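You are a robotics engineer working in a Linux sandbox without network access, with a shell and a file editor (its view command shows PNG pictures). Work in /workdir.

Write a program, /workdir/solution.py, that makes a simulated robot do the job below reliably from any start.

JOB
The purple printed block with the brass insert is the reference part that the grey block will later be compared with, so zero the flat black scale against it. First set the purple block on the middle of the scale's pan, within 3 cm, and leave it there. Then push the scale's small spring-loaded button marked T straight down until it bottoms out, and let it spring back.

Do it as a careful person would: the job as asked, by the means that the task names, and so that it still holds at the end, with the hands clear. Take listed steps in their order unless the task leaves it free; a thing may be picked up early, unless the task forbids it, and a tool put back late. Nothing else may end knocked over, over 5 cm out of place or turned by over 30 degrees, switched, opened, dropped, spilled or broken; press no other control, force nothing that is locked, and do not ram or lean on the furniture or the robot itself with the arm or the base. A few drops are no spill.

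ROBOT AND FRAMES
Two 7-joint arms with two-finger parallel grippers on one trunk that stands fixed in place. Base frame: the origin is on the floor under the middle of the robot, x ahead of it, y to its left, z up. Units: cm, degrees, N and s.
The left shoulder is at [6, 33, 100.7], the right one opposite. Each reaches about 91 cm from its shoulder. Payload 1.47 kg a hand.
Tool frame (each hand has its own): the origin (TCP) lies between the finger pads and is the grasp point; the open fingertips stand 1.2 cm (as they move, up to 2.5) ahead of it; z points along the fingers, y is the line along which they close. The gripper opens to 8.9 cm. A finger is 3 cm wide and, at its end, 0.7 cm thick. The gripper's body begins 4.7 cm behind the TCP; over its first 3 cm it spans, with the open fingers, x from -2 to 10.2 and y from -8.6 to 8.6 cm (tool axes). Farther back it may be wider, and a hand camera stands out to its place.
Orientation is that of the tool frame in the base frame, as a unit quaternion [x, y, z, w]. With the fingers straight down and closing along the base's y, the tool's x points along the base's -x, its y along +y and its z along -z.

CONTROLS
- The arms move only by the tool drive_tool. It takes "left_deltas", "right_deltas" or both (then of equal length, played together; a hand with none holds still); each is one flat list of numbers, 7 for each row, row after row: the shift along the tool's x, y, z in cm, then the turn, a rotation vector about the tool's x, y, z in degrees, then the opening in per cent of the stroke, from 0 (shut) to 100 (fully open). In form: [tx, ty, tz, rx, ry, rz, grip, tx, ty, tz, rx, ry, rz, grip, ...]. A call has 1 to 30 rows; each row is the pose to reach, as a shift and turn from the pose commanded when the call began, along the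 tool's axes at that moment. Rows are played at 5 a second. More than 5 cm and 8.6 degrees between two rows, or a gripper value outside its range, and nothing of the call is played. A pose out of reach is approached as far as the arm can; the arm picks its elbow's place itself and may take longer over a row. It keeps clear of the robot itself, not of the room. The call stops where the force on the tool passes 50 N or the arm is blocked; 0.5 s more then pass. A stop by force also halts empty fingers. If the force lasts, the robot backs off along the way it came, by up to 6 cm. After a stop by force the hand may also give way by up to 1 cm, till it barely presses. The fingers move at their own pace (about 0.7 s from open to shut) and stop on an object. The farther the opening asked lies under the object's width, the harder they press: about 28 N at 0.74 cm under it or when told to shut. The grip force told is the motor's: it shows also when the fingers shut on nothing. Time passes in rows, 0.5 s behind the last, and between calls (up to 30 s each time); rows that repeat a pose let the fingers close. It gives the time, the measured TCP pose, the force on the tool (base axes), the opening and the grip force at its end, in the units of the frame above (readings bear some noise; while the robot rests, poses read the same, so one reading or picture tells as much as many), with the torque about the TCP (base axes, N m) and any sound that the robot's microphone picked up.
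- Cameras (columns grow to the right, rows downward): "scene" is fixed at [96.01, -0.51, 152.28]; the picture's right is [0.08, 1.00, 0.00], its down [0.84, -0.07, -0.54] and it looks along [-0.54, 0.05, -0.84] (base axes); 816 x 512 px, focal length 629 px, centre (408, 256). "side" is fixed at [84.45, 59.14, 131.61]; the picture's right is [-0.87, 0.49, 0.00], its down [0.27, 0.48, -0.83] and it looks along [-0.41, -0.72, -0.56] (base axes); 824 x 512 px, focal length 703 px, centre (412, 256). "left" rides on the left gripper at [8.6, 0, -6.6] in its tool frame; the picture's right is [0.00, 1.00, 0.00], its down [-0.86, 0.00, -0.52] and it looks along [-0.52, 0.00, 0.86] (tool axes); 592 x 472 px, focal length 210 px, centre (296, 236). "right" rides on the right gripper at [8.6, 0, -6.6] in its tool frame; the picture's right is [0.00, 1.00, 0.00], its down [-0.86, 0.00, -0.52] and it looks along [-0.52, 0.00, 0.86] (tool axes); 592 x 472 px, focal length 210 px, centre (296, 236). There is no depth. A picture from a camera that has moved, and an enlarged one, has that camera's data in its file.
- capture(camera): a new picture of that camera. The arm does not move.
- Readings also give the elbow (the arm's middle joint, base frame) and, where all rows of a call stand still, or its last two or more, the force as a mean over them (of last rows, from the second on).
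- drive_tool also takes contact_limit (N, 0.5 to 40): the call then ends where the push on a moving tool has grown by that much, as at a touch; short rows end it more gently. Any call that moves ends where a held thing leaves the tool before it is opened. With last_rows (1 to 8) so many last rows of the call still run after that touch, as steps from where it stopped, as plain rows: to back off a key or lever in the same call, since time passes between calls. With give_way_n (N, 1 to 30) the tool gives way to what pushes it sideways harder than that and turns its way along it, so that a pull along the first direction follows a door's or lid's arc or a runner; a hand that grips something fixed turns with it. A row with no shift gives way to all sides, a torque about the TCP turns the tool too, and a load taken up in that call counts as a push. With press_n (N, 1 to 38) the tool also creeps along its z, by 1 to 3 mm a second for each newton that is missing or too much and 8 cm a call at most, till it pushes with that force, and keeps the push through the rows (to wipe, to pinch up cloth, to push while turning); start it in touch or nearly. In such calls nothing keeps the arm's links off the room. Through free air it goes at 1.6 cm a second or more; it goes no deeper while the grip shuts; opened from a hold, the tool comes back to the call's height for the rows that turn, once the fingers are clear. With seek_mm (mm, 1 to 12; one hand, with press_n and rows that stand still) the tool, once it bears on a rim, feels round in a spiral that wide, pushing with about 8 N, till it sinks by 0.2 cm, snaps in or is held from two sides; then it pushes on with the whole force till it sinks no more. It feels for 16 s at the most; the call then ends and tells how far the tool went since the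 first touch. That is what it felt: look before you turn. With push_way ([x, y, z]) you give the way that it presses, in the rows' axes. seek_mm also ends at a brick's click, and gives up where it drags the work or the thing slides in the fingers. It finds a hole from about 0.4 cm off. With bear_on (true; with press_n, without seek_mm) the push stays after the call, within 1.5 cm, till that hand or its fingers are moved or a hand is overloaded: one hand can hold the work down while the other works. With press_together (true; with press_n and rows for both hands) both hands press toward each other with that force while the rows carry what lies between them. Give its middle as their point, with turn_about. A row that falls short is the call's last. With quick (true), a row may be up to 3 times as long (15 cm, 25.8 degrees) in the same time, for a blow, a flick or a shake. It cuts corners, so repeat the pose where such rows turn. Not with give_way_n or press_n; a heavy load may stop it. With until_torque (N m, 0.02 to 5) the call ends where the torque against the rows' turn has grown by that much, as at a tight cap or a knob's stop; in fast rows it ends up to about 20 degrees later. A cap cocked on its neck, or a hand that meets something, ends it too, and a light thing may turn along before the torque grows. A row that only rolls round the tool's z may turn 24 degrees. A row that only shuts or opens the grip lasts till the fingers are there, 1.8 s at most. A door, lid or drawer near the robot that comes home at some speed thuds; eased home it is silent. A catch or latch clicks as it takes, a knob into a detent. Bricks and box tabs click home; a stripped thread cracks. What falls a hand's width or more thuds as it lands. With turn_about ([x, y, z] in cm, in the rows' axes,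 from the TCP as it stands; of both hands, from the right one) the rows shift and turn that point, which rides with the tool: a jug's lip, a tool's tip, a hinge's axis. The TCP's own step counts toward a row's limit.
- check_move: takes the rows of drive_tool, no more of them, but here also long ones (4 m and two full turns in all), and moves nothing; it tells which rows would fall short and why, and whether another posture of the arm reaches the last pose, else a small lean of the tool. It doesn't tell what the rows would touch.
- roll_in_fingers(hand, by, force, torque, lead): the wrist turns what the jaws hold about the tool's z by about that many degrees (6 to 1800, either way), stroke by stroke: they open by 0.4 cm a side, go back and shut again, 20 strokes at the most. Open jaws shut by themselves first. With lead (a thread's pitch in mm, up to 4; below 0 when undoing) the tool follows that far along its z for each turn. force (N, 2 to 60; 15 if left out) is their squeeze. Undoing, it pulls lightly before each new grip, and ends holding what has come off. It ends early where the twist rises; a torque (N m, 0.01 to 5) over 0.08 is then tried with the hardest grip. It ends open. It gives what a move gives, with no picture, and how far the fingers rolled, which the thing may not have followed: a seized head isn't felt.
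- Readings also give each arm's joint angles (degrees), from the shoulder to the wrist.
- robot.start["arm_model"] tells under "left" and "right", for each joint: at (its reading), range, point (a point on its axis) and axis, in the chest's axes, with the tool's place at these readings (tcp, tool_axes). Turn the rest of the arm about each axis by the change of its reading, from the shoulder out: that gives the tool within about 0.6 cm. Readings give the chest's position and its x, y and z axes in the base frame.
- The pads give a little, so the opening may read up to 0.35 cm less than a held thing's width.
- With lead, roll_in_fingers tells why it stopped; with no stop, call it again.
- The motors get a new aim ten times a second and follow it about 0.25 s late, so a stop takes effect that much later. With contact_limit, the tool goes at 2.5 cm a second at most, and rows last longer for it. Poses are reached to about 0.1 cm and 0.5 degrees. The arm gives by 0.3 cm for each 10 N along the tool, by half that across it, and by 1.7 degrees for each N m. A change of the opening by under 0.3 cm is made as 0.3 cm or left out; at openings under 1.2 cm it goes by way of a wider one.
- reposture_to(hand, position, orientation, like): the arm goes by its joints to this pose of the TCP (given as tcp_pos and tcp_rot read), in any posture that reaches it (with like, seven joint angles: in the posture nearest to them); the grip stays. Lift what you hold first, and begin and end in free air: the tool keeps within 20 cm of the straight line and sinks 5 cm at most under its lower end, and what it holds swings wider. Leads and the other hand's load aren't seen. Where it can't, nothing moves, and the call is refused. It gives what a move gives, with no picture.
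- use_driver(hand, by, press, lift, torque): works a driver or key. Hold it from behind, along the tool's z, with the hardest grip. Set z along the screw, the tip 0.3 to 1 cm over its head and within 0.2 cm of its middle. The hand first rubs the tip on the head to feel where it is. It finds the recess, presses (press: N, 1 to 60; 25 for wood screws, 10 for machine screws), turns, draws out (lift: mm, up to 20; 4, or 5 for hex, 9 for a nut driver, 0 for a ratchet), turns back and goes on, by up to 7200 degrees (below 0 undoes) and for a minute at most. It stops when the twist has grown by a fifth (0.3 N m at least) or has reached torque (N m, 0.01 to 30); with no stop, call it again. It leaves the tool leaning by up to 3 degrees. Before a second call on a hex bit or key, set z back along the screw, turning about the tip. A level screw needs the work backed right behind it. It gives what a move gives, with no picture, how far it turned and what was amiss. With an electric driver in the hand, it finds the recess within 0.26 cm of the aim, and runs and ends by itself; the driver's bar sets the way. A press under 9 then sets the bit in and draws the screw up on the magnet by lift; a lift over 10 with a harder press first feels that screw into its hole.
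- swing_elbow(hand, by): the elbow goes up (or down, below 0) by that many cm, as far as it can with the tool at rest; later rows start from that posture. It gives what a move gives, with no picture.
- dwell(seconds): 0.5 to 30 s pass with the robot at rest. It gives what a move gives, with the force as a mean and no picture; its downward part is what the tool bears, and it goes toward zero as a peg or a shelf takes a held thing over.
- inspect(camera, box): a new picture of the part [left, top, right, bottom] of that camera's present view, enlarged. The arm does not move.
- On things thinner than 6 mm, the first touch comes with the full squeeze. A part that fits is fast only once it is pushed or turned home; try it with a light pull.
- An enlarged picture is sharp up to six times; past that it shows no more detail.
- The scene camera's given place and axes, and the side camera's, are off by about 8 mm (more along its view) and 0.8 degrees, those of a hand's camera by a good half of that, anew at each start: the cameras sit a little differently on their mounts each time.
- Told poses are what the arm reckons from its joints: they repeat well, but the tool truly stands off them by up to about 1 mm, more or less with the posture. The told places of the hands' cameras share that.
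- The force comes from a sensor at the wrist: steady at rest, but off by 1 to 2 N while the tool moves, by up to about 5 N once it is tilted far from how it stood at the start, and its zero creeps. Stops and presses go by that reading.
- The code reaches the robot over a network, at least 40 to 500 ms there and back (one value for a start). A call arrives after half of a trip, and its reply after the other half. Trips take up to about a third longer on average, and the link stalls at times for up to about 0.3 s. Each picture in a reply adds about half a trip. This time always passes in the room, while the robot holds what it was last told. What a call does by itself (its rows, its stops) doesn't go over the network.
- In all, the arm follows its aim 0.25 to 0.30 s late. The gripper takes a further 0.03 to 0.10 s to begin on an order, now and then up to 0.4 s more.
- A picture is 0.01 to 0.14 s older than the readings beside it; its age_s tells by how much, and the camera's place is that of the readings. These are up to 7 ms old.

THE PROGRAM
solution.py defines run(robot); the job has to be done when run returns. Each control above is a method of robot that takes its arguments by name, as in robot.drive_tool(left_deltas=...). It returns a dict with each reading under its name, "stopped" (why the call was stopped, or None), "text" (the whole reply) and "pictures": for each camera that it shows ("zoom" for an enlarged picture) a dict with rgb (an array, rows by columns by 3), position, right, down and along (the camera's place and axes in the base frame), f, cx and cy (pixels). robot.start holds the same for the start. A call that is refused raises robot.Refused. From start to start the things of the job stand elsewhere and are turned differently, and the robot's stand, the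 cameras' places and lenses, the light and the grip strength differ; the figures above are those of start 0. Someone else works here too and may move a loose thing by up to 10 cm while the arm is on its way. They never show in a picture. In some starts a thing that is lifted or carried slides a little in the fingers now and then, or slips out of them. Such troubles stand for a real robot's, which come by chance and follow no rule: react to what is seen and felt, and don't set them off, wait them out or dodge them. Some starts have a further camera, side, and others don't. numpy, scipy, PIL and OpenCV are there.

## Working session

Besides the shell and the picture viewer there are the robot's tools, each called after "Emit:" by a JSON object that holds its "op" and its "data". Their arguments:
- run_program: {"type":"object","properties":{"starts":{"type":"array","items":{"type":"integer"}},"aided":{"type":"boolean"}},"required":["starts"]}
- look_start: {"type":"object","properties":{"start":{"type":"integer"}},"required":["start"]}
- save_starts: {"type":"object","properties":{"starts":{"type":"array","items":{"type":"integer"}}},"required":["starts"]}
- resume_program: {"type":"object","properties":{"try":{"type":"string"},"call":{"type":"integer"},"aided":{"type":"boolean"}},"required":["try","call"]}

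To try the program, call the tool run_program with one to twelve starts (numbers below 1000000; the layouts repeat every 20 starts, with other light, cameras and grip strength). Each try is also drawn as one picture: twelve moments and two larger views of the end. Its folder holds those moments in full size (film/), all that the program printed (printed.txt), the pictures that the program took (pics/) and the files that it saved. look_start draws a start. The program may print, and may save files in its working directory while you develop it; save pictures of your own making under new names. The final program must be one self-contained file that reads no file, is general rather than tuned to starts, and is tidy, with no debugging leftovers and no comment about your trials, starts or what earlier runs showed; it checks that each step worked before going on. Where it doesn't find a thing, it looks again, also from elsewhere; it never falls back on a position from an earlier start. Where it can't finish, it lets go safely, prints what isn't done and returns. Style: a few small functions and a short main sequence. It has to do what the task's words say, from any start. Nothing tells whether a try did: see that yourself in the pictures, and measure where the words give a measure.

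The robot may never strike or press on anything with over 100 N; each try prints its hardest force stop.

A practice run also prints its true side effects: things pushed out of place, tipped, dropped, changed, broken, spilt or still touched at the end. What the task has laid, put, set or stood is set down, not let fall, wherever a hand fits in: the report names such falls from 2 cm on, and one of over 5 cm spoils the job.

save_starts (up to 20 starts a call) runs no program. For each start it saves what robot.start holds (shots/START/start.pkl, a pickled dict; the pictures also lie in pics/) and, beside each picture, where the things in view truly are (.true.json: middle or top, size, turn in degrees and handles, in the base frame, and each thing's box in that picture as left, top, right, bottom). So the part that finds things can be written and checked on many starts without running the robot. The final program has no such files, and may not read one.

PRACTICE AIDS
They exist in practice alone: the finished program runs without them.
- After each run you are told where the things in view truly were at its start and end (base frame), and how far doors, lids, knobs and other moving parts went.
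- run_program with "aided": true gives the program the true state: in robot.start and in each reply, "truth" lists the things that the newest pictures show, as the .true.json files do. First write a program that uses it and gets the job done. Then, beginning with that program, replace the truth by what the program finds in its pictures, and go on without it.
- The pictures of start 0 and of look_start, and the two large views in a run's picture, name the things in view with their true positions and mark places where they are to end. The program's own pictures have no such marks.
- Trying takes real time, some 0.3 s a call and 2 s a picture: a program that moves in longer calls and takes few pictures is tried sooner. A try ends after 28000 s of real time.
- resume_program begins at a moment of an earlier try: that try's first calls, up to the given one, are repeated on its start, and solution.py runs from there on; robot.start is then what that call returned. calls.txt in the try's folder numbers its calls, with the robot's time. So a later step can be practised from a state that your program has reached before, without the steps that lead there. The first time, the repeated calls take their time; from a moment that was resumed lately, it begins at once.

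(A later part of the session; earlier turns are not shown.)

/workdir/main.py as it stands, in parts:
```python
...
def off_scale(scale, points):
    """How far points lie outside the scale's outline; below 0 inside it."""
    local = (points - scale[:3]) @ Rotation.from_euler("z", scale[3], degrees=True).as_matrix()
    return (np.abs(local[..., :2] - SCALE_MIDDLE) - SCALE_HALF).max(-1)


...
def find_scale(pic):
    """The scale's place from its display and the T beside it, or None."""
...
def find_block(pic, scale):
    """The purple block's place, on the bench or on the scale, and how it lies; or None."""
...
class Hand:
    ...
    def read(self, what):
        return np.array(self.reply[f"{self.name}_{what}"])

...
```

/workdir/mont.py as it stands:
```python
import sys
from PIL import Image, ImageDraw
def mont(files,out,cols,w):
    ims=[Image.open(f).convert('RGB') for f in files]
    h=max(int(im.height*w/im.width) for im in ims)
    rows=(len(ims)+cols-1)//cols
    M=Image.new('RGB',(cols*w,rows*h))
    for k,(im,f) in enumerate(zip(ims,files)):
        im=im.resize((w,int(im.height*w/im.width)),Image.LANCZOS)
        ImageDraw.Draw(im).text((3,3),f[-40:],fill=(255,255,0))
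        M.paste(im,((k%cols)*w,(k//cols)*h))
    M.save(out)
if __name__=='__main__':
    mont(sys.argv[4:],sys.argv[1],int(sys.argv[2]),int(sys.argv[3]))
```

```bash
cd /workdir && cat solution.py
```

```text
"""Set the purple block on the middle of the scale's pan, then zero the scale with its T button.

Units are cm, degrees and N. A thing's place is [x, y, z, yaw] in the base frame: the block's lies
in the middle of its underside, the scale's in the middle of its display, with x toward the pan.
The block's fifth number is how it lies: UPRIGHT, ON_SIDE (with its insert along x) or OVERTURNED.
A hand's heading is the way its camera sticks out; its tilt leans the fingers that same way.
"""
from contextlib import suppress
from itertools import chain, islice, product

import cv2
import numpy as np
from scipy.optimize import least_squares
from scipy.spatial.transform import Rotation

BLOCK = np.array([3.8, 3.8, 2.0])
UPRIGHT, ON_SIDE, OVERTURNED = range(3)
DISPLAY_LONG, DISPLAY_SHORT = 6.0, 2.4
BUTTON, PAN = (0, -5.5, 0.3), (10.4, 0, 0)              # from the scale's place
SCALE_MIDDLE, SCALE_HALF, SCALE_HEIGHT = (8.6, 0), (11.0, 8.5), 1.8
BUTTON_TRAVEL, PUSH = 0.2, 8.0

STROKE, GRASP_GAP = 8.9, 6.2
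TIP_SHUT, TIP_AT_GRASP_GAP, FINGER_WIDTH = 2.4, 2.0, 3.0  # tips: how far ahead of the TCP
PADS, IN_VIEW = (0, 0, 1.2), (2.5, 0, 9.3)              # in the tool frame
SHIFTS = (0, 0, 0), (4, 0, 0), (0, 5, 0), (0, -5, 0)    # of the view, to get out of glare
WRIST_BACK, WRIST_ASIDE, WRIST_REACH, MOST_TILT = 24.7, 7.6, 62.0, 75
EASY_POSTURE, POSTURE_PLAY = [25, 5, -8, 108, 0, 67, 0], [80, 80, 80, 80, 80, 80, 120]
HOVER, CARRY = 9.0, 3.2                                 # heights of the empty TCP, the carried block
RIGHTING = 55                                           # a turn after which the block tips on by itself
UP = np.array([0, 0, 1.0])


class Unfinished(Exception):
    """The job can't go on."""


# ---------------------------------------------------------------- geometry

def wrap(angle, period=360):
    return (angle + period / 2) % period - period / 2


def apart(a, b):
    return np.hypot(a[0] - b[0], a[1] - b[1])


def to_base(place, points):
    return Rotation.from_euler("z", place[3], degrees=True).apply(points) + place[:3]


def tool_frame(heading, tilt):
    return Rotation.from_euler("ZYX", [heading, -tilt, 180], degrees=True)


def off_scale(scale, points):
    """How far points lie outside the scale's outline; below 0 inside it."""
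    local = (points - scale[:3]) @ Rotation.from_euler("z", scale[3], degrees=True).as_matrix()
    return (np.abs(local[..., :2] - SCALE_MIDDLE) - SCALE_HALF).max(-1)


def is_beside(scale, block):
    """Whether the block lies so near the scale that a finger may come down on that."""
    return 0 < off_scale(scale, block[:3]) < 4.2


def camera_axes(pic):
    return np.array([pic["right"], pic["down"], pic["along"]])


def project(pic, points):
    seen = (points - pic["position"]) @ camera_axes(pic).T
    return seen[..., :2] / seen[..., 2:] * pic["f"] + [pic["cx"] - 0.5, pic["cy"] - 0.5]


def rays(pic, pixels):
    """The lines of sight through pixels, each as long as it takes to sink by 1 cm."""
    flat = (pixels - np.array([pic["cx"] - 0.5, pic["cy"] - 0.5])) / pic["f"]
    sight = np.c_[flat, np.ones(len(flat))] @ camera_axes(pic)
    return sight / np.maximum(-sight[:, 2:], 1e-3)


def top_view(pic, place, half_x, half_y, step):
    """The level patch round a place as seen from above (x up, y left), and its pixels' x and y."""
    x, y = np.meshgrid(np.arange(half_x, -half_x - step / 2, -step),
                       np.arange(half_y, -half_y - step / 2, -step), indexing="ij")
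    pixels = project(pic, to_base(place, np.c_[x.ravel(), y.ravel(), np.zeros(x.size)]))
    pixels = pixels.reshape(*x.shape, 2).astype(np.float32)
    return cv2.remap(pic["rgb"], pixels, None, cv2.INTER_LINEAR), x, y


# ---------------------------------------------------------------- seeing

def outlines(mask, shortest):
    found = cv2.findContours(mask.astype(np.uint8), cv2.RETR_LIST, cv2.CHAIN_APPROX_NONE)[0]
    return [outline[:, 0] for outline in found if len(outline) >= shortest]


def display_place(pic, outline):
    """Where a bright outline lies if it has the display's shape; its size gives the distance."""
    flat = (rays(pic, outline)[:, :2] * 100).astype(np.float32)
    middle, (long, short), yaw = cv2.minAreaRect(flat)
    if long >= short:
        yaw += 90
    short, long = sorted([long, short])
    if short < 1 or abs(long / short * DISPLAY_SHORT / DISPLAY_LONG - 1) > 0.12:
        return None
    if cv2.contourArea(flat) < 0.85 * long * short:
        return None
    drop = 100 * (DISPLAY_LONG + DISPLAY_SHORT) / (long + short)
    return np.r_[pic["position"] + drop * np.r_[np.array(middle) / 100, -1], yaw]


def t_likeness(pic, scale):
    """How well the spot where this scale has its button matches a white T."""
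    patch, x, y = top_view(pic, np.r_[to_base(scale, BUTTON), scale[3]], 1.0, 1.0, 0.05)
    strokes = cv2.morphologyEx(patch[..., 1], cv2.MORPH_TOPHAT, np.ones((11, 11), np.uint8))
    letter = (abs(x) < 0.46) & ((abs(y) < 0.11) | ((x > 0.24) & (abs(y) < 0.41)))
    blur = 0.6 * np.linalg.norm(scale[:3] - pic["position"]) / pic["f"] / 0.05
    letter = cv2.GaussianBlur(255 * letter.astype(np.uint8), (0, 0), blur + 0.5)[8:-8, 8:-8]
    return cv2.matchTemplate(strokes, letter, cv2.TM_CCOEFF_NORMED).max()


def find_scale(pic):
    """The scale's place from its display and the T beside it, or None."""
    found = []
    for level in range(50, 240, 15):
        for outline in outlines(pic["rgb"][..., 1] > level, 50):
            place = display_place(pic, outline)
            if place is not None and 8 < pic["position"][2] - place[2] < 110:
                found += [(t_likeness(pic, p), p) for p in (place, place + [0, 0, 0, 180])]
    found = sorted((f for f in found if f[0] > 0.7), key=lambda f: -f[0])
    if not found:
        return None
    best = found[0][1]
    offsets = [np.r_[p[:3] - best[:3], wrap(p[3] - best[3])] for _, p in found if apart(p, best) < 3]
    return best + np.median(offsets, axis=0)


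def fit_box(pic, outline, size, floor):
    """The place of a box on that floor which best fills an outline, and the misfit in cm."""
    angles = np.radians(np.arange(0, 360, 10))
    ways = np.array([np.cos(angles), np.sin(angles)])
    extent = (outline @ ways).max(0) + 0.3
    corners = np.array(list(product((-0.5, 0.5), (-0.5, 0.5), (0, 1)))) * size
    guess = pic["position"] + rays(pic, outline).mean(0) * (pic["position"][2] - floor - size[2] / 2)
    pixel = np.linalg.norm(guess - pic["position"]) / pic["f"]

    def misfit(q):
        drawn = project(pic, to_base(np.array([q[0], q[1], floor, q[2]]), corners))
        return ((drawn @ ways).max(0) - extent) * pixel

    fit = min((least_squares(misfit, [*guess[:2], yaw], x_scale=[1, 1, 30], max_nfev=20)
               for yaw in (0, 60, 120)), key=lambda f: f.cost)
    return np.array([*fit.x[:2], floor, fit.x[2]]), np.sqrt(np.mean(fit.fun ** 2))


def purple_outlines(pic):
    """The outlines of compact purple patches, from faint (in glare or shade) to strong."""
    rgb = cv2.GaussianBlur(pic["rgb"], (3, 3), 0)
    hue = cv2.cvtColor(rgb, cv2.COLOR_RGB2HSV)[..., 0]
    strength = cv2.subtract(rgb[..., 2], rgb[..., 1]) * ((hue > 118) & (hue < 165))
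    for level in (9, 14, 22, 35):
        mask = cv2.morphologyEx(np.uint8(strength > level), cv2.MORPH_OPEN, np.ones((3, 3), np.uint8))
        for outline in outlines(mask, 40):
            patch = cv2.fillPoly(np.zeros_like(mask), [outline], 1) > 0
            compact = patch.sum() > 0.75 * cv2.contourArea(cv2.convexHull(outline))
            if compact and np.percentile(strength[patch], 75) > 30:
                yield outline


def brassiness(pic, box, point, reach):
    """How much greener than blue it gets round a point of the box: purple stays well below 0."""
    patch = top_view(pic, np.r_[to_base(box, point), box[3]], reach, reach, 0.05)[0].astype(int)
    return np.percentile(patch[..., 1] - patch[..., 2], 98)


def find_block(pic, scale):
    """The purple block's place, on the bench or on the scale, and how it lies; or None."""
    fits = []
    for outline, size in product(purple_outlines(pic), (BLOCK, BLOCK[::-1])):
        box, misfit = fit_box(pic, outline, size, scale[2])
        if off_scale(scale, box[:3]) > 0:
            box, misfit = fit_box(pic, outline, size, scale[2] - SCALE_HEIGHT)
        if misfit < 0.35 and apart(box, scale) < 60:
            fits.append((misfit if size is BLOCK else 2 * misfit, box, size))
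    if not fits:
        return None
    _, box, size = min(fits, key=lambda f: f[0])
    if size is BLOCK:
        return np.r_[box, UPRIGHT if brassiness(pic, box, BLOCK * UP, 1.3) > -20 else OVERTURNED]
    ahead, behind = (brassiness(pic, box, (x, 0, size[2] / 2), 0.3) for x in (1.4, -1.4))
    return np.r_[box[:3], box[3] + 180 * (behind > ahead), ON_SIDE]


def shows_zero(pic, scale):
    """Whether the display holds just two signs, of which the first is hollow: "0 g"."""
    patch, x, y = top_view(pic, scale, DISPLAY_SHORT / 2 - 0.15, DISPLAY_LONG / 2 - 0.2, 0.04)
    grey = cv2.GaussianBlur(patch[..., 1], (3, 3), 0)
    shade = cv2.morphologyEx(grey, cv2.MORPH_BLACKHAT, np.ones((13, 13), np.uint8))
    ink = cv2.threshold(shade, 0, 1, cv2.THRESH_OTSU)[1]
    _, _, signs, _ = cv2.connectedComponentsWithStats(ink)
    signs = sorted(tuple(s) for s in signs[1:] if s[4] > 40)
    if len(signs) != 2:
        return False
    left, top, width, height, _ = signs[0]
    return not ink[top + height // 3:top + 2 * height // 3, left + width // 2].any()


def crowding(pic, block, scale):
    """From 0 to 1: how much stands where the fingers come down, closing along the block's y or x.

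    On the bench that is the scale and whatever has sharp edges; on the scale, only its button.
    """
    patch, x, y = top_view(pic, block[:4] + [0, 0, BLOCK[2], 0], 7, 7, 0.1)
    points = to_base(block, np.c_[x.ravel(), y.ravel(), np.zeros(x.size)]).reshape(*x.shape, 3)
    steps = cv2.morphologyEx(cv2.medianBlur(patch, 3), cv2.MORPH_GRADIENT, np.ones((3, 3), np.uint8))
    taken = np.interp(steps.max(-1), (50, 110), (0, 1))
    taken[off_scale(scale, points) < 0] = off_scale(scale, block[:3]) > 0
    taken[np.linalg.norm((points - to_base(scale, BUTTON))[..., :2], axis=-1) < 1] = 1
    taken[np.maximum(abs(x), abs(y)) < BLOCK[0] / 2 + 0.7] = 0
    aside = [np.maximum(abs(a) - FINGER_WIDTH / 2, abs(b) - GRASP_GAP / 2 - 1) for a, b in ((x, y), (y, x))]
    return [(taken * np.interp(distance, (0, 1), (1, 0))).max() for distance in aside]


# ---------------------------------------------------------------- moving

class Hand:
    """One arm, moved along straight lines; only one hand at a time is over the bench."""

    def __init__(self, robot, name):
        self.robot, self.name, self.reply = robot, name, robot.start
        self.side = 1 if name == "left" else -1
        self.shoulder = np.add(robot.start["chest position"], robot.start["arm_model"][name]["point"][0])
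        self.gap, self.parked = STROKE, False
        self.other = self.camera_error = None

    def read(self, what):
        return np.array(self.reply[f"{self.name}_{what}"])

    def rotation(self):
        return Rotation.from_quat(self.read("tcp_rot"))

    def angles(self):
        """Heading and tilt; the heading runs over the turn that this wrist can make."""
        axes = self.rotation().as_matrix()
        heading = np.degrees(np.arctan2(axes[0, 1], -axes[1, 1]))
        return wrap(heading + 10 * self.side) - 10 * self.side, np.degrees(np.arcsin(axes[2, 0]))

    def bearing(self, point):
        return np.degrees(np.arctan2(point[1] - self.shoulder[1], point[0] - self.shoulder[0]))

    def spare_reach(self, position, heading, tilt):
        """How much farther from the shoulder a pose could lie; below 0 it is out of reach."""
        fingers = tool_frame(heading, tilt).apply(UP)
        wrist = position - WRIST_BACK * fingers - self.shoulder
        along = wrist @ fingers
        return WRIST_REACH - np.hypot(along, np.linalg.norm(wrist - along * fingers) - WRIST_ASIDE)

    def reaches(self, position, heading, tilt):
        return tilt <= MOST_TILT and self.spare_reach(position, heading, tilt) > 0

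    def drive(self, rows, **options):
        """Play rows of shift and turn; tells whether they ran to their end."""
        flat = [float(v) for row in rows for v in (*row, 100 * self.gap / STROKE)]
        self.reply = self.robot.drive_tool(**{f"{self.name}_deltas": flat}, **options)
        return not self.reply["stopped"]

    def move(self, position, heading=None, tilt=None, step=3.0, **options):
        start = np.r_[self.read("tcp_pos"), self.angles()]
        goal = np.r_[position, start[3:] if heading is None else (heading, tilt)]
        way = goal - start
        count = int(max(np.linalg.norm(way[:3]) / step, np.linalg.norm(way[3:]) / 7.5)) + 1
        poses = list(np.linspace(start, goal, count + 1)[1:]) + [goal]
        for first in range(0, len(poses), 30):
            here, back = self.read("tcp_pos"), self.rotation().inv()
            rows = [(*back.apply(p[:3] - here), *(back * tool_frame(*p[3:])).as_rotvec(degrees=True))
                    for p in poses[first:first + 30]]
            if not self.drive(rows, **options):
                return False
        return True

    def move_to_height(self, z, **options):
        return self.move([*self.read("tcp_pos")[:2], z], **options)

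    def grip(self, gap):
        self.gap = gap
        self.drive([np.zeros(6)] * 3)

    def rise(self):
        self.move_to_height(max(self.read("tcp_pos")[2], self.shoulder[2] - 5))

    def park(self):
        if not self.parked:
            self.rise()
            self.parked = self.move(self.shoulder + [42, 21 * self.side, 2], self.angles()[0], 0)

    def unfold(self):
        """Come out in front with the elbow up and all joints far from their limits."""
        self.rise()
        with suppress(self.robot.Refused):
            self.reply = self.robot.reposture_to(
                hand=self.name, position=(self.shoulder + [48, -15 * self.side, 0]).tolist(),
                orientation=tool_frame(-17 * self.side, 0).as_quat().tolist(), like=EASY_POSTURE)

    def travel(self, position, heading, tilt):
        """Go through free air to a pose, or as far toward it as the arm reaches."""
        self.other.park()
        self.parked = False
        if (abs(self.read("joint angles") - EASY_POSTURE) > POSTURE_PLAY).any():
            self.unfold()
        short = min(self.spare_reach(position, heading, tilt), 0)
        position = to_base(np.r_[position, self.bearing(position)], (short, 0, 0))
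        if not self.move(position, heading, tilt):
            raise Unfinished(f"the {self.name} arm was stopped: {self.reply['stopped']}")

    def is_over(self, position):
        return apart(self.read("tcp_pos"), position) < 0.5

    def picture(self, close_up=False):
        """The hand camera's view, or its middle at twice the size, with its place corrected."""
        if close_up:
            height, width = self.robot.start["pictures"][self.name]["rgb"].shape[:2]
            box = [width // 4, height // 6, 3 * width // 4, 2 * height // 3]
            pic = self.robot.inspect(camera=self.name, box=box)["pictures"]["zoom"]
        else:
            pic = self.robot.capture(camera=self.name)["pictures"][self.name]
        if self.camera_error is None:
            return pic
        return {**pic, "position": pic["position"] - self.rotation().apply(self.camera_error)}


def over(point, tool_point, heading, tilt):
    """The pose that brings a point of the tool frame onto a point of the room."""
    return point - tool_frame(heading, tilt).apply(tool_point), heading, tilt


# ---------------------------------------------------------------- looking

def sightings(hand, find):
    """Where the cameras see a thing: as they stand, then with each hand high over the bench."""
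    def pictures():
        yield hand.picture()
        for camera in hand.robot.start["pictures"]:
            if camera != hand.name:
                yield hand.robot.capture(camera=camera)["pictures"][camera]
        for looker, inward in product((hand, hand.other), (40, 15)):
            looker.travel(looker.shoulder + [48, -inward * looker.side, 0], -20 * looker.side, 20)
            yield looker.picture()

    return (place for place in map(find, pictures()) if place is not None)


def scale_views(eye, scale):
    """Look at the display from one side after another; gives the views that are free of glare."""
    for shift, (turn, tilt) in product(SHIFTS, ((0, 0), (-60, 0), (-45, 30), (30, 30), (45, 0))):
        panel = to_base(scale, np.multiply(BUTTON, 0.4))
        eye.travel(*over(panel, np.add(IN_VIEW, shift), eye.bearing(panel) + turn, tilt))
        pic = eye.picture(close_up=True)
        seen = find_scale(pic)
        if seen is not None:
            scale = seen
            yield scale, pic


def camera_error(eye, scale):
    """How far the hand's camera is off its told place, in the tool frame; None if views disagree.

    The error turns with the hand while the scale stays, so a fit over views tells them apart.
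    """
    views = [(seen[:3], eye.rotation().as_matrix()) for seen, _ in islice(scale_views(eye, scale), 4)]
    if len(views) < 2:
        return None
    small_error = np.c_[np.zeros((3, 3)), 0.15 * np.eye(3)]
    model = np.vstack([np.c_[np.eye(3), axes] for _, axes in views] + [small_error])
    seen = np.concatenate([place for place, _ in views] + [np.zeros(3)])
    fit = np.linalg.lstsq(model, seen, rcond=None)[0]
    return fit[3:] if np.abs(model @ fit - seen).max() < 0.5 else None


def look_at_scale(eye, last_seen):
    """The scale's place from close by."""
    for guess in chain([last_seen], sightings(eye, find_scale)):
        if eye.camera_error is None:
            eye.camera_error = camera_error(eye, guess)
        if eye.camera_error is not None:
            for scale, _ in scale_views(eye, guess):
                return scale
    raise Unfinished("the scale was not found")


def look_at_block(eye, scale):
    """The block's place from close above it, as two views agree, and how crowded it is round it."""
    for guess in sightings(eye, lambda pic: find_block(pic, scale)):
        for shift in SHIFTS:
            eye.travel(*over(guess[:3] + BLOCK[2] * UP, np.add(IN_VIEW, shift), eye.bearing(guess), 20))
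            pic = eye.picture()
            block = find_block(pic, scale)
            if block is not None:
                if apart(block, guess) < 3 and block[4] == guess[4]:
                    return block, crowding(pic, block, scale)
                guess = block
    raise Unfinished("the purple block was not found")


# ---------------------------------------------------------------- the job's steps

def grips(block):
    """The ways to carry the block: quarter turns from its x, and tilts to add at start and end.

    The insert is never squeezed, and a change of tilt on the way rights a block that fell over.
    """
    if block[4] == UPRIGHT:
        return product(range(4), [(0, 0)])
    if block[4] == OVERTURNED:
        return product(range(4), [(0, RIGHTING), (RIGHTING, 0)])
    return [(0, (0, RIGHTING)), (2, (RIGHTING, 0)), (0, (0, 0)), (2, (0, 0))]


def plan_transfer(hands, block, crowded, scale, fruitless):
    """The hand, its pose at the block and its pose over the pan, as upright and free as can be.

    Right beside the scale the fingers keep a little outward. Grips that proved fruitless come last.
    """
    outward = off_scale(scale, block[:3] + np.eye(3)) - off_scale(scale, block[:3])
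    spot, pan, plans = block[:3] + outward * is_beside(scale, block), to_base(scale, PAN), []
    for hand, (quarter, (first, last)), tilt in product(hands, grips(block), range(0, 51, 10)):
        twist = wrap(block[3] + 90 * quarter - hand.bearing(block))
        take = over(spot + BLOCK[2] / 2 * UP, PADS, hand.bearing(block) + twist, tilt + first)
        leave = over(pan + BLOCK[2] / 2 * UP, PADS, hand.bearing(pan), tilt + last)
        if abs(twist) < 100 and hand.reaches(*take) and hand.reaches(*leave):
            repeats = sum(abs(wrap(take[1] - old[1], 180)) < 30 and abs(take[2] - old[2]) < RIGHTING
                          for old in fruitless)
            cost = (tilt + abs(twist) / 10 + 15 * hand.parked + 100 * (first == last)
                    + 200 * crowded[quarter % 2] + 300 * repeats)
            plans.append((cost, hand, take, leave))
    if not plans:
        raise Unfinished("the purple block or the pan is out of reach")
    return min(plans, key=lambda plan: plan[0])[1:]


def holds_block(hand):
    return abs(hand.read("finger_gap") - BLOCK[0]) < 0.6 and hand.read("grasp_force") > 5


def pick_up(hand, block, scale, take, fruitless):
    """Grip the block by its sides, just over what it stands on; tells whether it is held."""
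    position, heading, tilt = take
    hand.gap = GRASP_GAP
    hand.travel([*position[:2], block[2] + HOVER], heading, tilt)
    seen = find_block(hand.picture(), scale)
    if seen is not None and (apart(seen, block) > 2 or abs(wrap(seen[3] - block[3], 90)) > 20):
        return False
    lean = np.radians(tilt)
    touch = block[2] + TIP_AT_GRASP_GAP * np.cos(lean) + FINGER_WIDTH / 2 * np.sin(lean)
    hand.move([*position[:2], touch + 3.8], heading, tilt)
    if hand.is_over(position):
        hand.move_to_height(touch - 1.2, step=0.25, contact_limit=3)
    height = hand.read("tcp_pos")[2]
    if height > touch + 1:
        fruitless.append(take)
    if height > touch + 1 + SCALE_HEIGHT * is_beside(scale, block):  # it may lean on the scale's edge
        return False
    hand.move_to_height(height + 0.55)
    hand.grip(0)
    return holds_block(hand)


def bring_block(hands, block, crowded, scale, fruitless):
    """Carry the block low to the pan and lower it till it bears; ends with the hand open and raised."""
    hand, take, (position, heading, tilt) = plan_transfer(hands, block, crowded, scale, fruitless)
    if pick_up(hand, block, scale, take, fruitless):
        fruitless[:] = [take] if block[4] == OVERTURNED else []  # it may rock back over its insert
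        height = hand.read("tcp_pos")[2]
        if hand.move_to_height(height + CARRY, step=1.0) and holds_block(hand):
            hand.move([*position[:2], height + CARRY], heading, tilt, step=2.0)
        if holds_block(hand):
            hand.move_to_height(height - CARRY, step=0.2, contact_limit=3)
    hand.grip(min(hand.read("finger_gap") + 2.4, GRASP_GAP))
    hand.move_to_height(scale[2] + HOVER)
    hand.grip(STROKE)


def push_button(hand, scale):
    """Push T straight down with the shut fingertips; tells whether it was felt to bottom out."""
    button = to_base(scale, BUTTON)
    bottom, heading = button[2] - BUTTON_TRAVEL + TIP_SHUT, hand.bearing(button)
    hand.gap = 0
    hand.travel([*button[:2], bottom + 6], heading, 0)
    hand.grip(0)
    hand.move([*button[:2], bottom + 2], heading, 0, step=1.5)
    free, pushed = hand.read("ft_force")[2], False
    if hand.is_over(button):
        touched = not hand.move([*button[:2], bottom - 1.5], heading, 0, step=0.15, contact_limit=3)
        if touched and abs(hand.read("tcp_pos")[2] - bottom) < 1.5:
            hand.drive([np.zeros(6)] * 8, press_n=PUSH)
            pushed = hand.read("ft_force")[2] - free > 0.7 * PUSH
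    hand.move_to_height(scale[2] + HOVER, step=1.5)
    hand.grip(STROKE)
    return pushed


def zero_scale(eye, scale):
    """Push T where the scale now stands; tells whether it bottomed out and the display shows zero."""
    scale = look_at_scale(eye, scale)
    if not push_button(eye, scale):
        return False
    return any(shows_zero(pic, seen) for seen, pic in islice(scale_views(eye, scale), 3))


def stays_placed(eye):
    """Draw back and tell whether the block is still seen on the pan's middle."""
    def distance(pic):
        scale = find_scale(pic)
        block = None if scale is None else find_block(pic, scale)
        return None if block is None else apart(block, to_base(scale, PAN))

    eye.park()
    return any(off < 2.5 for off in islice(sightings(eye, distance), 3))


def do_job(hands):
    """Look, do the step that is due and look again, till both steps hold."""
    scale = next(sightings(hands[0], find_scale), None)
    if scale is None:
        raise Unfinished("the scale was not found")
    eye = min(hands, key=lambda hand: apart(hand.shoulder, scale))
    fruitless, zeroed = [], False
    for _ in range(15):
        scale = look_at_scale(eye, scale)
        block, crowded = look_at_block(eye, scale)
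        placed = apart(block, to_base(scale, PAN)) < 1.5 and block[4] == UPRIGHT
        if not placed:
            bring_block(hands, block, crowded, scale, fruitless)
        zeroed = placed and (zeroed or zero_scale(eye, scale))
        if zeroed and stays_placed(eye):
            return
    raise Unfinished("the scale did not zero" if placed else "the purple block did not stay on the pan")


def run(robot):
    hands = left, right = Hand(robot, "left"), Hand(robot, "right")
    left.other, right.other = right, left
    try:
        do_job(hands)
        print("Done: the purple block is on the middle of the pan and the scale shows zero.")
    except (Unfinished, robot.Refused) as reason:
        print(f"Not done: the scale is not zeroed against the purple block; {reason}.")
    for hand in hands:
        hand.park()
```

```bash
cd /workdir && ls runs/012_start306 && for d in runs/01[123]_*; do echo "== $d: $(wc -l < $d/calls.txt) calls; $(cat $d/printed.txt | tr '\n' ' ')"; done; cat runs/012_start306/calls.txt | cut -c1-220
```

```text
calls.txt
film
film.png
pics
printed.txt
solution.py
== runs/011_start100: 55 calls; Done: the purple block is on the middle of the pan and the scale shows zero. 
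== runs/011_start101: 65 calls; Done: the purple block is on the middle of the pan and the scale shows zero. 
== runs/011_start102: 53 calls; Done: the purple block is on the middle of the pan and the scale shows zero. 
== runs/011_start103: 65 calls; Done: the purple block is on the middle of the pan and the scale shows zero. 
== runs/011_start104: 69 calls; Done: the purple block is on the middle of the pan and the scale shows zero. 
== runs/011_start113: 68 calls; Done: the purple block is on the middle of the pan and the scale shows zero. 
== runs/012_start205: 63 calls; Done: the purple block is on the middle of the pan and the scale shows zero. 
== runs/012_start306: 81 calls; Done: the purple block is on the middle of the pan and the scale shows zero. 
== runs/012_start407: 68 calls; Done: the purple block is on the middle of the pan and the scale shows zero. 
== runs/012_start508: 55 calls; Done: the purple block is on the middle of the pan and the scale shows zero. 
== runs/012_start609: 63 calls; Done: the purple block is on the middle of the pan and the scale shows zero. 
== runs/012_start710: 55 calls; Done: the purple block is on the middle of the pan and the scale shows zero. 
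== runs/012_start811: 54 calls; Done: the purple block is on the middle of the pan and the scale shows zero. 
== runs/013_start1014: 70 calls; Done: the purple block is on the middle of the pan and the scale shows zero. 
== runs/013_start1115: 62 calls; Done: the purple block is on the middle of the pan and the scale shows zero. 
== runs/013_start1216: 53 calls; Done: the purple block is on the middle of the pan and the scale shows zero. 
== runs/013_start1317: 68 calls; Done: the purple block is on the middle of the pan and the scale shows zero. 
== runs/013_start1418: 60 calls; Done: the purple block is on the middle of the pan and the scale shows zero. 
== runs/013_start1519: 61 calls; Done: the purple block is on the middle of the pan and the scale shows zero. 
== runs/013_start912: 55 calls; Done: the purple block is on the middle of the pan and the scale shows zero. 
1 0.2 s capture
2 1.5 s drive_tool
3 5.2 s drive_tool
4 6.5 s drive_tool
5 10.4 s reposture_to
6 12.4 s drive_tool
7 12.6 s inspect
8 15.5 s drive_tool
9 15.7 s inspect
10 17.8 s drive_tool
11 18.0 s inspect
12 21.6 s drive_tool
13 21.8 s inspect
14 23.7 s drive_tool
15 26.9 s reposture_to
16 29.1 s drive_tool
17 29.3 s inspect
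18 31.6 s drive_tool
19 31.8 s inspect
20 34.7 s drive_tool
21 34.9 s inspect
22 37.0 s drive_tool
23 37.2 s inspect
24 39.9 s drive_tool
25 40.1 s inspect
26 43.0 s drive_tool
27 43.2 s inspect
28 43.6 s capture
29 44.0 s capture
30 46.8 s drive_tool
31 47.0 s capture
32 49.6 s drive_tool
33 49.8 s capture
34 51.4 s drive_tool
35 55.7 s drive_tool
36 56.9 s drive_tool
37 58.6 s drive_tool
38 60.4 s drive_tool
39 62.1 s drive_tool
40 63.8 s drive_tool
41 65.2 s drive_tool
42 67.2 s drive_tool
43 68.9 s drive_tool
44 69.2 s inspect
45 69.5 s capture
46 71.7 s drive_tool
47 71.9 s capture
48 74.3 s drive_tool
49 74.5 s capture
50 76.2 s drive_tool
51 80.4 s drive_tool
52 81.6 s drive_tool
53 83.1 s drive_tool
54 84.9 s drive_tool
55 87.5 s drive_tool
56 90.1 s drive_tool
57 91.9 s drive_tool
58 93.5 s drive_tool
59 95.0 s drive_tool
60 97.0 s drive_tool
61 97.2 s inspect
62 97.6 s capture
63 99.3 s drive_tool
64 99.5 s capture
65 101.2 s drive_tool
66 101.5 s inspect
67 103.0 s drive_tool
68 104.3 s drive_tool
69 105.9 s drive_tool
70 109.8 s drive_tool
71 112.2 s drive_tool
72 114.2 s drive_tool
73 116.2 s drive_tool
74 117.5 s drive_tool
75 117.8 s inspect
76 119.7 s drive_tool
77 123.4 s drive_tool
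78 123.6 s capture
79 124.0 s capture
80 124.3 s capture
81 124.7 s capture
```

```bash
cd /workdir && for d in runs/01[123]_*; do echo "$(basename $d): $(awk '{printf "%s", ($4=="drive_tool"?"d":($4=="capture"?"C":($4=="inspect"?"I":"R")))}' $d/calls.txt)"; done; ls runs/012_start306/pics runs/012_start306/film
```

```text
011_start100: CdddRdIdIdIdIdIdICCdCdCdddddddddddICdCdIddddddddIddCCCC
011_start101: CdddRdIdIdIdIdIdIdIdIdICCdCdddRdCdddddddddddddICdCdIddddddddIddCC
011_start102: CdddRdIdIdIdIdIdICCdCdCdddddddddddICdCdIddddddddIddCC
011_start103: CdddRdIdIdIdIdRdIdIdIdIdIdRdICCdCdCdddddddddddICdCdIddddddddIddCC
011_start104: CdddRdIdIdIdIdIdICCdCdCddddddddICdCdCdddddddddddICdCdIddddddddIddCCCC
011_start113: CdddRdIdIdIdIdIdICCdCdCddddddddICCdCdCdddddddddddICdCdIddddddddIddCC
012_start205: CdddRdIdIdIdIdIdIdIdIdIdRdICCdCdCdddddddddddICdCdIddddddddIddCC
012_start306: CdddRdIdIdIdIdRdIdIdIdIdIdICCdCdCddddddddddICdCdCdddddddddddICdCdIddddddddIddCCCC
012_start407: CdddRdIdIdIdIdIdICCdCdCddddddddICCdCdCdddddddddddICdCdIddddddddIddCC
012_start508: CdddRdIdIdIdIdRdIdICCdCdCdddddddddddICdCdIddddddddIddCC
012_start609: CdddRdIdIdIdIdIdICdCdCddddICCdCdCdddddddddddICdCdIddddddddIddCC
012_start710: CdddRdIdIdIdIdIdICCdCdCdddddddddddICdCdCdIddddddddIddCC
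012_start811: CdddRdIdIdIdIdIdICCdCdCdddddddddddICCdCdIddddddddIddCC
013_start1014: CdddRdIdIdIdIdRdIdICCdCdCddddddddICCdCdCdddddddddddICdCdIddddddddIddCC
013_start1115: CdddRdIdIdIdIdRdIdIdIdIdICCdCdCdddddddddddICCdCdIddddddddIddCC
013_start1216: CdddRdIdIdIdIdIdICCdCdCdddddddddddICdCdIddddddddIddCC
013_start1317: CdddRdIdIdIdIdIdICCdCdCddddddICCdCdCdddddddddddICdCdIddddddddIddCCCC
013_start1418: CdddRdIdIdIdIdIdICCdCdddRdCdddddddddddddICCdCdIddddddddIddCC
013_start1519: CdddRdIdIdIdIdIdIdIdIdIdICCdCdCdddddddddddICdCdIddddddddIddCC
013_start912: CdddRdIdIdIdIdRdIdICCdCdCdddddddddddICdCdIddddddddIddCC
runs/012_start306/film:
00_0s.png
01_10s.png
02_22s.png
03_35s.png
04_44s.png
05_56s.png
06_67s.png
07_80s.png
08_93s.png
09_106s.png
10_120s.png
11_125s.png

runs/012_start306/pics:
000_left.json
000_left.png
000_right.json
000_right.png
000_scene.json
000_scene.png
000_side.json
000_side.png
001_left.json
001_left.png
009_zoom.json
009_zoom.png
012_zoom.json
012_zoom.png
014_zoom.json
014_zoom.png
017_zoom.json
017_zoom.png
022_zoom.json
022_zoom.png
024_zoom.json
024_zoom.png
027_zoom.json
027_zoom.png
029_zoom.json
029_zoom.png
032_zoom.json
032_zoom.png
034_zoom.json
034_zoom.png
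035_left.json
035_left.png
036_scene.json
036_scene.png
038_left.json
038_left.png
041_left.json
041_left.png
055_zoom.json
055_zoom.png
056_left.json
056_left.png
058_left.json
058_left.png
061_left.json
061_left.png
076_zoom.json
076_zoom.png
077_left.json
077_left.png
080_left.json
080_left.png
082_zoom.json
082_zoom.png
093_zoom.json
093_zoom.png
097_left.json
097_left.png
098_scene.json
098_scene.png
099_right.json
099_right.png
100_side.json
100_side.png
```

View /workdir/runs/012_start306/film.png

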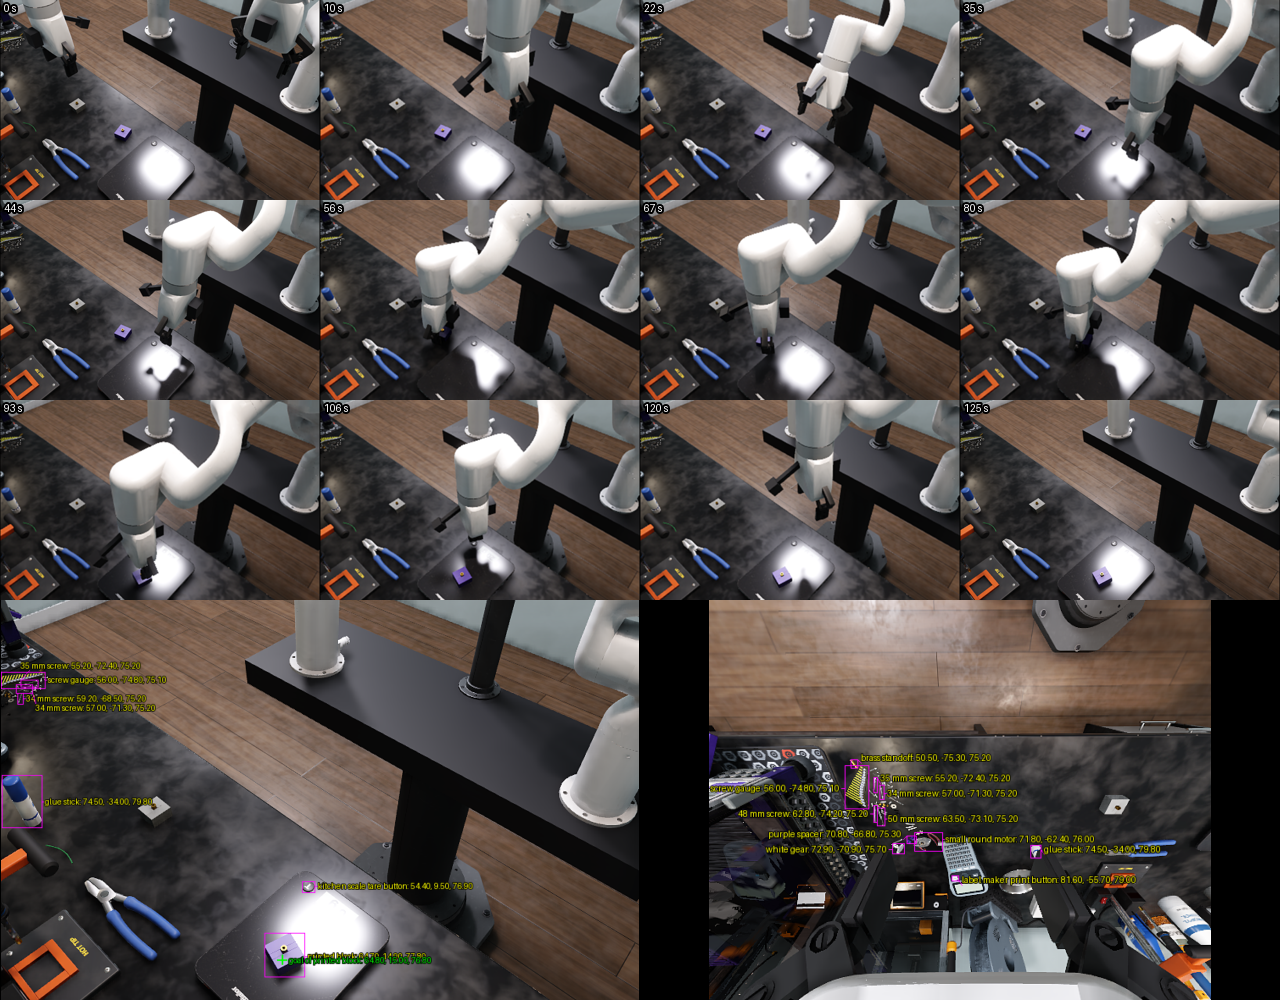

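```bash
cd /workdir && cat > t_retry.py <<'EOF'
import json, glob, os, sys, numpy as np
from PIL import Image
import main as m
def load(p):
    d = json.load(open(p[:-4]+'.json'))
    pic = {k:(np.array(v) if isinstance(v,list) else v) for k,v in d.items()}
    pic['rgb'] = np.array(Image.open(p).convert('RGB'))
    return pic
print(open('runs/012_start306/pics/038_left.json').read())
for d in ['011_start104','011_start113','012_start306','012_start407','012_start609','013_start1014','013_start1317']:
    print('==', d)
    print(' '.join(os.path.basename(p) for p in sorted(glob.glob(f'runs/{d}/pics/*.png')) if 'zoom' not in p))
    print(' | '.join(l.strip().replace('drive_tool','d').replace(' s ',' ') for l in open(f'runs/{d}/calls.txt').readlines()[16:60]))
EOF
python3 t_retry.py; cat devlib.py | head -50
```

```text
{"position": [57.62, -0.31, 94.17], "right": [-0.5389, -0.8423, 0.0026], "down": [-0.8265, 0.5293, 0.1917], "along": [-0.1629, 0.1012, -0.9814], "f": 209.9, "cx": 296.0, "cy": 236.0, "age_s": 0.105}
== 011_start104
000_left.png 000_right.png 000_scene.png 000_side.png 001_left.png 021_left.png 022_scene.png 024_left.png 026_left.png 038_left.png 041_left.png 043_left.png 059_left.png 061_left.png 079_left.png 080_scene.png 081_right.png 082_side.png
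17 22.6 inspect | 18 22.7 capture | 19 22.9 capture | 20 24.7 d | 21 24.7 capture | 22 26.2 d | 23 26.3 capture | 24 27.4 d | 25 31.5 d | 26 32.4 d | 27 34.0 d | 28 35.6 d | 29 37.0 d | 30 38.8 d | 31 40.7 d | 32 40.8 inspect | 33 40.9 capture | 34 42.8 d | 35 42.9 capture | 36 44.4 d | 37 44.5 capture | 38 45.8 d | 39 49.9 d | 40 50.9 d | 41 52.5 d | 42 54.1 d | 43 57.0 d | 44 59.5 d | 45 60.9 d | 46 62.3 d | 47 63.8 d | 48 65.6 d | 49 65.7 inspect | 50 65.8 capture | 51 67.2 d | 52 67.3 capture | 53 68.7 d | 54 68.8 inspect | 55 70.0 d | 56 71.2 d | 57 72.6 d | 58 76.5 d | 59 78.7 d | 60 80.5 d
== 011_start113
000_left.png 000_right.png 000_scene.png 000_side.png 001_left.png 021_left.png 022_scene.png 024_left.png 027_left.png 039_left.png 040_scene.png 042_left.png 045_left.png 061_left.png 064_left.png 082_left.png 083_scene.png
17 23.4 inspect | 18 23.6 capture | 19 23.8 capture | 20 26.4 d | 21 26.6 capture | 22 29.1 d | 23 29.2 capture | 24 30.6 d | 25 35.1 d | 26 36.2 d | 27 37.8 d | 28 39.5 d | 29 40.9 d | 30 42.8 d | 31 45.6 d | 32 45.8 inspect | 33 45.9 capture | 34 46.3 capture | 35 48.5 d | 36 48.6 capture | 37 51.3 d | 38 51.4 capture | 39 52.8 d | 40 57.1 d | 41 58.2 d | 42 59.9 d | 43 61.5 d | 44 64.6 d | 45 67.2 d | 46 68.6 d | 47 70.1 d | 48 71.5 d | 49 73.4 d | 50 73.5 inspect | 51 73.7 capture | 52 76.0 d | 53 76.2 capture | 54 78.5 d | 55 78.6 inspect | 56 80.0 d | 57 81.2 d | 58 82.7 d | 59 87.0 d | 60 89.2 d
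== 012_start306
000_left.png 000_right.png 000_scene.png 000_side.png 001_left.png 035_left.png 036_scene.png 038_left.png 041_left.png 056_left.png 058_left.png 061_left.png 077_left.png 080_left.png 097_left.png 098_scene.png 099_right.png 100_side.png
17 29.3 inspect | 18 31.6 d | 19 31.8 inspect | 20 34.7 d | 21 34.9 inspect | 22 37.0 d | 23 37.2 inspect | 24 39.9 d | 25 40.1 inspect | 26 43.0 d | 27 43.2 inspect | 28 43.6 capture | 29 44.0 capture | 30 46.8 d | 31 47.0 capture | 32 49.6 d | 33 49.8 capture | 34 51.4 d | 35 55.7 d | 36 56.9 d | 37 58.6 d | 38 60.4 d | 39 62.1 d | 40 63.8 d | 41 65.2 d | 42 67.2 d | 43 68.9 d | 44 69.2 inspect | 45 69.5 capture | 46 71.7 d | 47 71.9 capture | 48 74.3 d | 49 74.5 capture | 50 76.2 d | 51 80.4 d | 52 81.6 d | 53 83.1 d | 54 84.9 d | 55 87.5 d | 56 90.1 d | 57 91.9 d | 58 93.5 d | 59 95.0 d | 60 97.0 d
== 012_start407
000_left.png 000_right.png 000_scene.png 000_side.png 001_left.png 021_left.png 022_scene.png 024_left.png 026_left.png 039_left.png 040_scene.png 042_left.png 045_left.png 061_left.png 064_left.png 081_left.png 082_scene.png
17 22.1 inspect | 18 22.2 capture | 19 22.3 capture | 20 24.7 d | 21 24.7 capture | 22 26.5 d | 23 26.5 capture | 24 27.7 d | 25 31.6 d | 26 32.5 d | 27 34.3 d | 28 35.9 d | 29 37.3 d | 30 39.1 d | 31 41.7 d | 32 41.7 inspect | 33 41.9 capture | 34 41.9 capture | 35 45.0 d | 36 45.0 capture | 37 47.0 d | 38 47.0 capture | 39 48.1 d | 40 52.3 d | 41 53.3 d | 42 54.9 d | 43 56.5 d | 44 61.0 d | 45 63.6 d | 46 65.0 d | 47 66.2 d | 48 67.6 d | 49 69.7 d | 50 69.7 inspect | 51 69.8 capture | 52 71.5 d | 53 71.5 capture | 54 73.0 d | 55 73.0 inspect | 56 74.3 d | 57 75.5 d | 58 76.9 d | 59 80.6 d | 60 82.8 d
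== 012_start609
000_left.png 000_right.png 000_scene.png 000_side.png 001_left.png 022_left.png 025_left.png 027_left.png 034_left.png 036_scene.png 038_left.png 041_left.png 057_left.png 060_left.png 078_left.png 079_scene.png
17 26.3 inspect | 18 26.7 capture | 19 28.8 d | 20 29.0 capture | 21 31.8 d | 22 32.1 capture | 23 33.7 d | 24 34.9 d | 25 36.4 d | 26 39.2 d | 27 39.5 inspect | 28 39.9 capture | 29 40.4 capture | 30 42.9 d | 31 43.2 capture | 32 45.6 d | 33 45.9 capture | 34 47.6 d | 35 51.9 d | 36 53.1 d | 37 54.9 d | 38 56.6 d | 39 60.2 d | 40 62.9 d | 41 64.5 d | 42 66.1 d | 43 67.8 d | 44 69.9 d | 45 70.2 inspect | 46 70.5 capture | 47 72.4 d | 48 72.7 capture | 49 74.5 d | 50 74.7 inspect | 51 76.3 d | 52 77.6 d | 53 79.2 d | 54 83.4 d | 55 85.7 d | 56 87.7 d | 57 89.8 d | 58 91.2 d | 59 91.5 inspect | 60 93.5 d
== 013_start1014
000_left.png 000_right.png 000_scene.png 000_side.png 001_left.png 024_left.png 025_scene.png 027_left.png 029_left.png 042_left.png 043_scene.png 045_left.png 048_left.png 064_left.png 067_left.png 084_left.png 085_scene.png
17 26.2 inspect | 18 28.3 d | 19 28.4 inspect | 20 28.5 capture | 21 28.8 capture | 22 31.5 d | 23 31.6 capture | 24 33.4 d | 25 33.4 capture | 26 35.0 d | 27 39.3 d | 28 40.3 d | 29 41.9 d | 30 43.3 d | 31 44.8 d | 32 46.6 d | 33 49.0 d | 34 49.0 inspect | 35 49.2 capture | 36 49.3 capture | 37 52.5 d | 38 52.6 capture | 39 54.4 d | 40 54.5 capture | 41 55.9 d | 42 60.2 d | 43 61.2 d | 44 62.8 d | 45 64.4 d | 46 69.0 d | 47 71.4 d | 48 72.8 d | 49 74.2 d | 50 75.9 d | 51 77.7 d | 52 77.7 inspect | 53 77.9 capture | 54 79.4 d | 55 79.5 capture | 56 81.0 d | 57 81.1 inspect | 58 82.4 d | 59 83.6 d | 60 85.0 d
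== 013_start1317
000_left.png 000_right.png 000_scene.png 000_side.png 001_left.png 022_left.png 023_scene.png 025_left.png 028_left.png 038_left.png 039_scene.png 041_left.png 044_left.png 060_left.png 063_left.png 081_left.png 082_scene.png 083_right.png 084_side.png
17 26.2 inspect | 18 26.6 capture | 19 26.9 capture | 20 29.8 d | 21 30.0 capture | 22 33.1 d | 23 33.3 capture | 24 35.0 d | 25 37.9 d | 26 39.2 d | 27 40.8 d | 28 42.5 d | 29 45.3 d | 30 45.5 inspect | 31 45.9 capture | 32 46.2 capture | 33 49.4 d | 34 49.6 capture | 35 51.6 d | 36 51.9 capture | 37 53.3 d | 38 57.6 d | 39 58.8 d | 40 60.6 d | 41 62.4 d | 42 67.0 d | 43 69.0 d | 44 70.8 d | 45 72.2 d | 46 73.9 d | 47 75.9 d | 48 76.1 inspect | 49 76.5 capture | 50 78.2 d | 51 78.5 capture | 52 80.2 d | 53 80.5 inspect | 54 82.0 d | 55 83.4 d | 56 84.9 d | 57 89.2 d | 58 91.5 d | 59 93.5 d | 60 95.4 d
import json, glob, pickle, numpy as np, cv2
from PIL import Image
def load(png):
    d=json.load(open(png[:-4]+'.json'))
    d={k:(np.array(v) if isinstance(v,list) else v) for k,v in d.items()}
    d['rgb']=np.array(Image.open(png).convert('RGB')); return d
def truth(i):
    T=json.load(open(f'shots/{i}/pics/000_scene.true.json'))['things']
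    sc=[t for t in T if t['name']=='kitchen scale'][0]['centre']
    bl=[t for t in T if t['name']=='printed block' and abs(t['centre'][0]-sc[0]+3)+abs(t['centre'][1]-sc[1]+35)>.3][0]
    return np.array(sc),np.array(bl['centre']),bl['yaw']
def proj(p,P):
    d=(np.asarray(P,float)-p['position'])@np.array([p['right'],p['down'],p['along']]).T
    return d[...,:2]/d[...,2:]*p['f']+[p['cx'],p['cy']]
```

```bash
cd /workdir && cat > t_retry.py <<'EOF'
import glob, os, numpy as np
from devlib import load
import main as m
np.set_printoptions(precision=1, suppress=True)
for d in ['011_start104','011_start113','012_start306','012_start407','012_start609','013_start1014','013_start1317']:
    print('==', d)
    scale=None
    for p in sorted(glob.glob(f'runs/{d}/pics/*_zoom.png')):
        s=m.find_scale(load(p))
        if s is not None: scale=s; break
    for p in sorted(glob.glob(f'runs/{d}/pics/*_left.png'))[2:]:
        pic=load(p); b=m.find_block(pic,scale)
        print(' ',os.path.basename(p), b, None if b is None else 'off scale %.1f'%m.off_scale(scale,b[:3]))
EOF
python3 t_retry.py
R=runs
python3 mont.py /tmp/retry.png 4 400 $R/011_start104/pics/{024,026,041,043}_left.png $R/011_start113/pics/{024,027,042,045}_left.png $R/012_start306/pics/{038,041,058,061}_left.png $R/012_start407/pics/{024,026,042,045}_left.png
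python3 mont.py /tmp/retry2.png 4 400 $R/012_start609/pics/{025,027,038,041}_left.png $R/013_start1014/pics/{027,029,045,048}_left.png $R/013_start1317/pics/{025,028,041,044}_left.png
```

```text
== 011_start104
  021_left.png None None
  024_left.png [ 64.2 -10.   75.1  39.2   0. ] off scale 5.9
  026_left.png [64.1 -9.9 75.1 39.3  0. ] off scale 5.8
  038_left.png [ 57.1 -11.9  75.1  32.8   0. ] off scale 7.8
  041_left.png [ 57.1 -11.8  75.1 124.1   0. ] off scale 7.8
  043_left.png [ 57.1 -11.8  75.1  33.7   0. ] off scale 7.7
  059_left.png [ 69.6   4.3  76.9 156.    0. ] off scale -8.4
  061_left.png [ 69.7   4.4  76.9 -23.5   0. ] off scale -8.5
  079_left.png None None
== 011_start113
  021_left.png None None
  024_left.png [ 63.  -19.1  75.5   0.5   0. ] off scale 20.7
  027_left.png [ 63.  -19.3  75.5  90.9   0. ] off scale 20.9
  039_left.png None None
  042_left.png [63.7 -9.4 75.5 88.3  0. ] off scale 11.0
  045_left.png [63.8 -9.8 75.5 87.7  0. ] off scale 11.5
  061_left.png [ 69.9  10.   77.3 -23.1   0. ] off scale -8.4
  064_left.png [ 70.   10.1  77.3 159.8   0. ] off scale -8.5
  082_left.png None None
== 012_start306
  035_left.png None None
  038_left.png [ 57.5  -0.9  75.3 104.6   0. ] off scale 6.9
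  041_left.png [ 57.4  -0.9  75.3 105.3   0. ] off scale 6.9
  056_left.png [ 58.9   1.5  75.3 119.6   0. ] off scale 4.5
  058_left.png [ 59.1   1.4  75.3 115.5   0. ] off scale 4.6
  061_left.png [ 58.9   1.5  75.3 116.4   0. ] off scale 4.6
  077_left.png [ 64.5  14.5  77.1 -20.5   0. ] off scale -8.5
  080_left.png [64.9 14.4 77.1 70.6  0. ] off scale -8.4
  097_left.png None None
== 012_start407
  021_left.png None None
  024_left.png [ 54.7 -20.4  74.7  68.7   0. ] off scale 16.6
  026_left.png [ 54.8 -20.6  74.7 -20.5   0. ] off scale 16.9
  039_left.png None None
  042_left.png [ 53.6 -28.7  74.7 -18.4   0. ] off scale 25.0
  045_left.png [ 53.9 -29.4  74.7  70.5   0. ] off scale 25.6
  061_left.png [ 68.8   4.6  76.5 -23.8   0. ] off scale -8.4
  064_left.png [ 69.2   4.5  76.5 156.7   0. ] off scale -8.3
  081_left.png None None
== 012_start609
  022_left.png [59.3 -9.6 74.7 89.7  0. ] off scale 6.2
  025_left.png [59.4 -9.8 74.7 89.1  0. ] off scale 6.5
  027_left.png [ 58.  -17.   74.7  89.3   0. ] off scale 13.6
  034_left.png None None
  038_left.png [ 58.3 -16.9  74.7  89.8   0. ] off scale 13.5
  041_left.png [ 58.  -16.3  74.7  89.7   0. ] off scale 12.9
  057_left.png [ 70.5   5.1  76.5 156.5   0. ] off scale -8.5
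  060_left.png [ 70.6   5.1  76.5 -23.1   0. ] off scale -8.5
  078_left.png None None
== 013_start1014
  024_left.png None None
  027_left.png [ 52.  -10.6  74.8 117.5   0. ] off scale 16.7
  029_left.png [ 51.8 -10.5  74.8  26.6   0. ] off scale 16.5
  042_left.png None None
  045_left.png [ 48.8 -18.9  74.8  25.9   0. ] off scale 24.9
  048_left.png [ 48.7 -18.8  74.8  26.5   0. ] off scale 24.8
  064_left.png [ 64.5  14.7  76.6 -20.6   0. ] off scale -8.4
  067_left.png [ 64.9  14.4  76.6 -15.7   0. ] off scale -8.4
  084_left.png None None
== 013_start1317
  022_left.png None None
  025_left.png [ 53.7 -17.3  75.2 101.3   0. ] off scale 18.4
  028_left.png [ 54.  -17.4  75.2 101.7   0. ] off scale 18.4
  038_left.png None None
  041_left.png [ 54.1 -23.   75.2  12.2   0. ] off scale 24.0
  044_left.png [ 53.9 -22.9  75.2 102.6   0. ] off scale 23.9
  060_left.png [ 69.8   9.6  77.  -21.9   0. ] off scale -8.5
  063_left.png [70.   9.5 77.  68.9  0. ] off scale -8.5
  081_left.png None None
```

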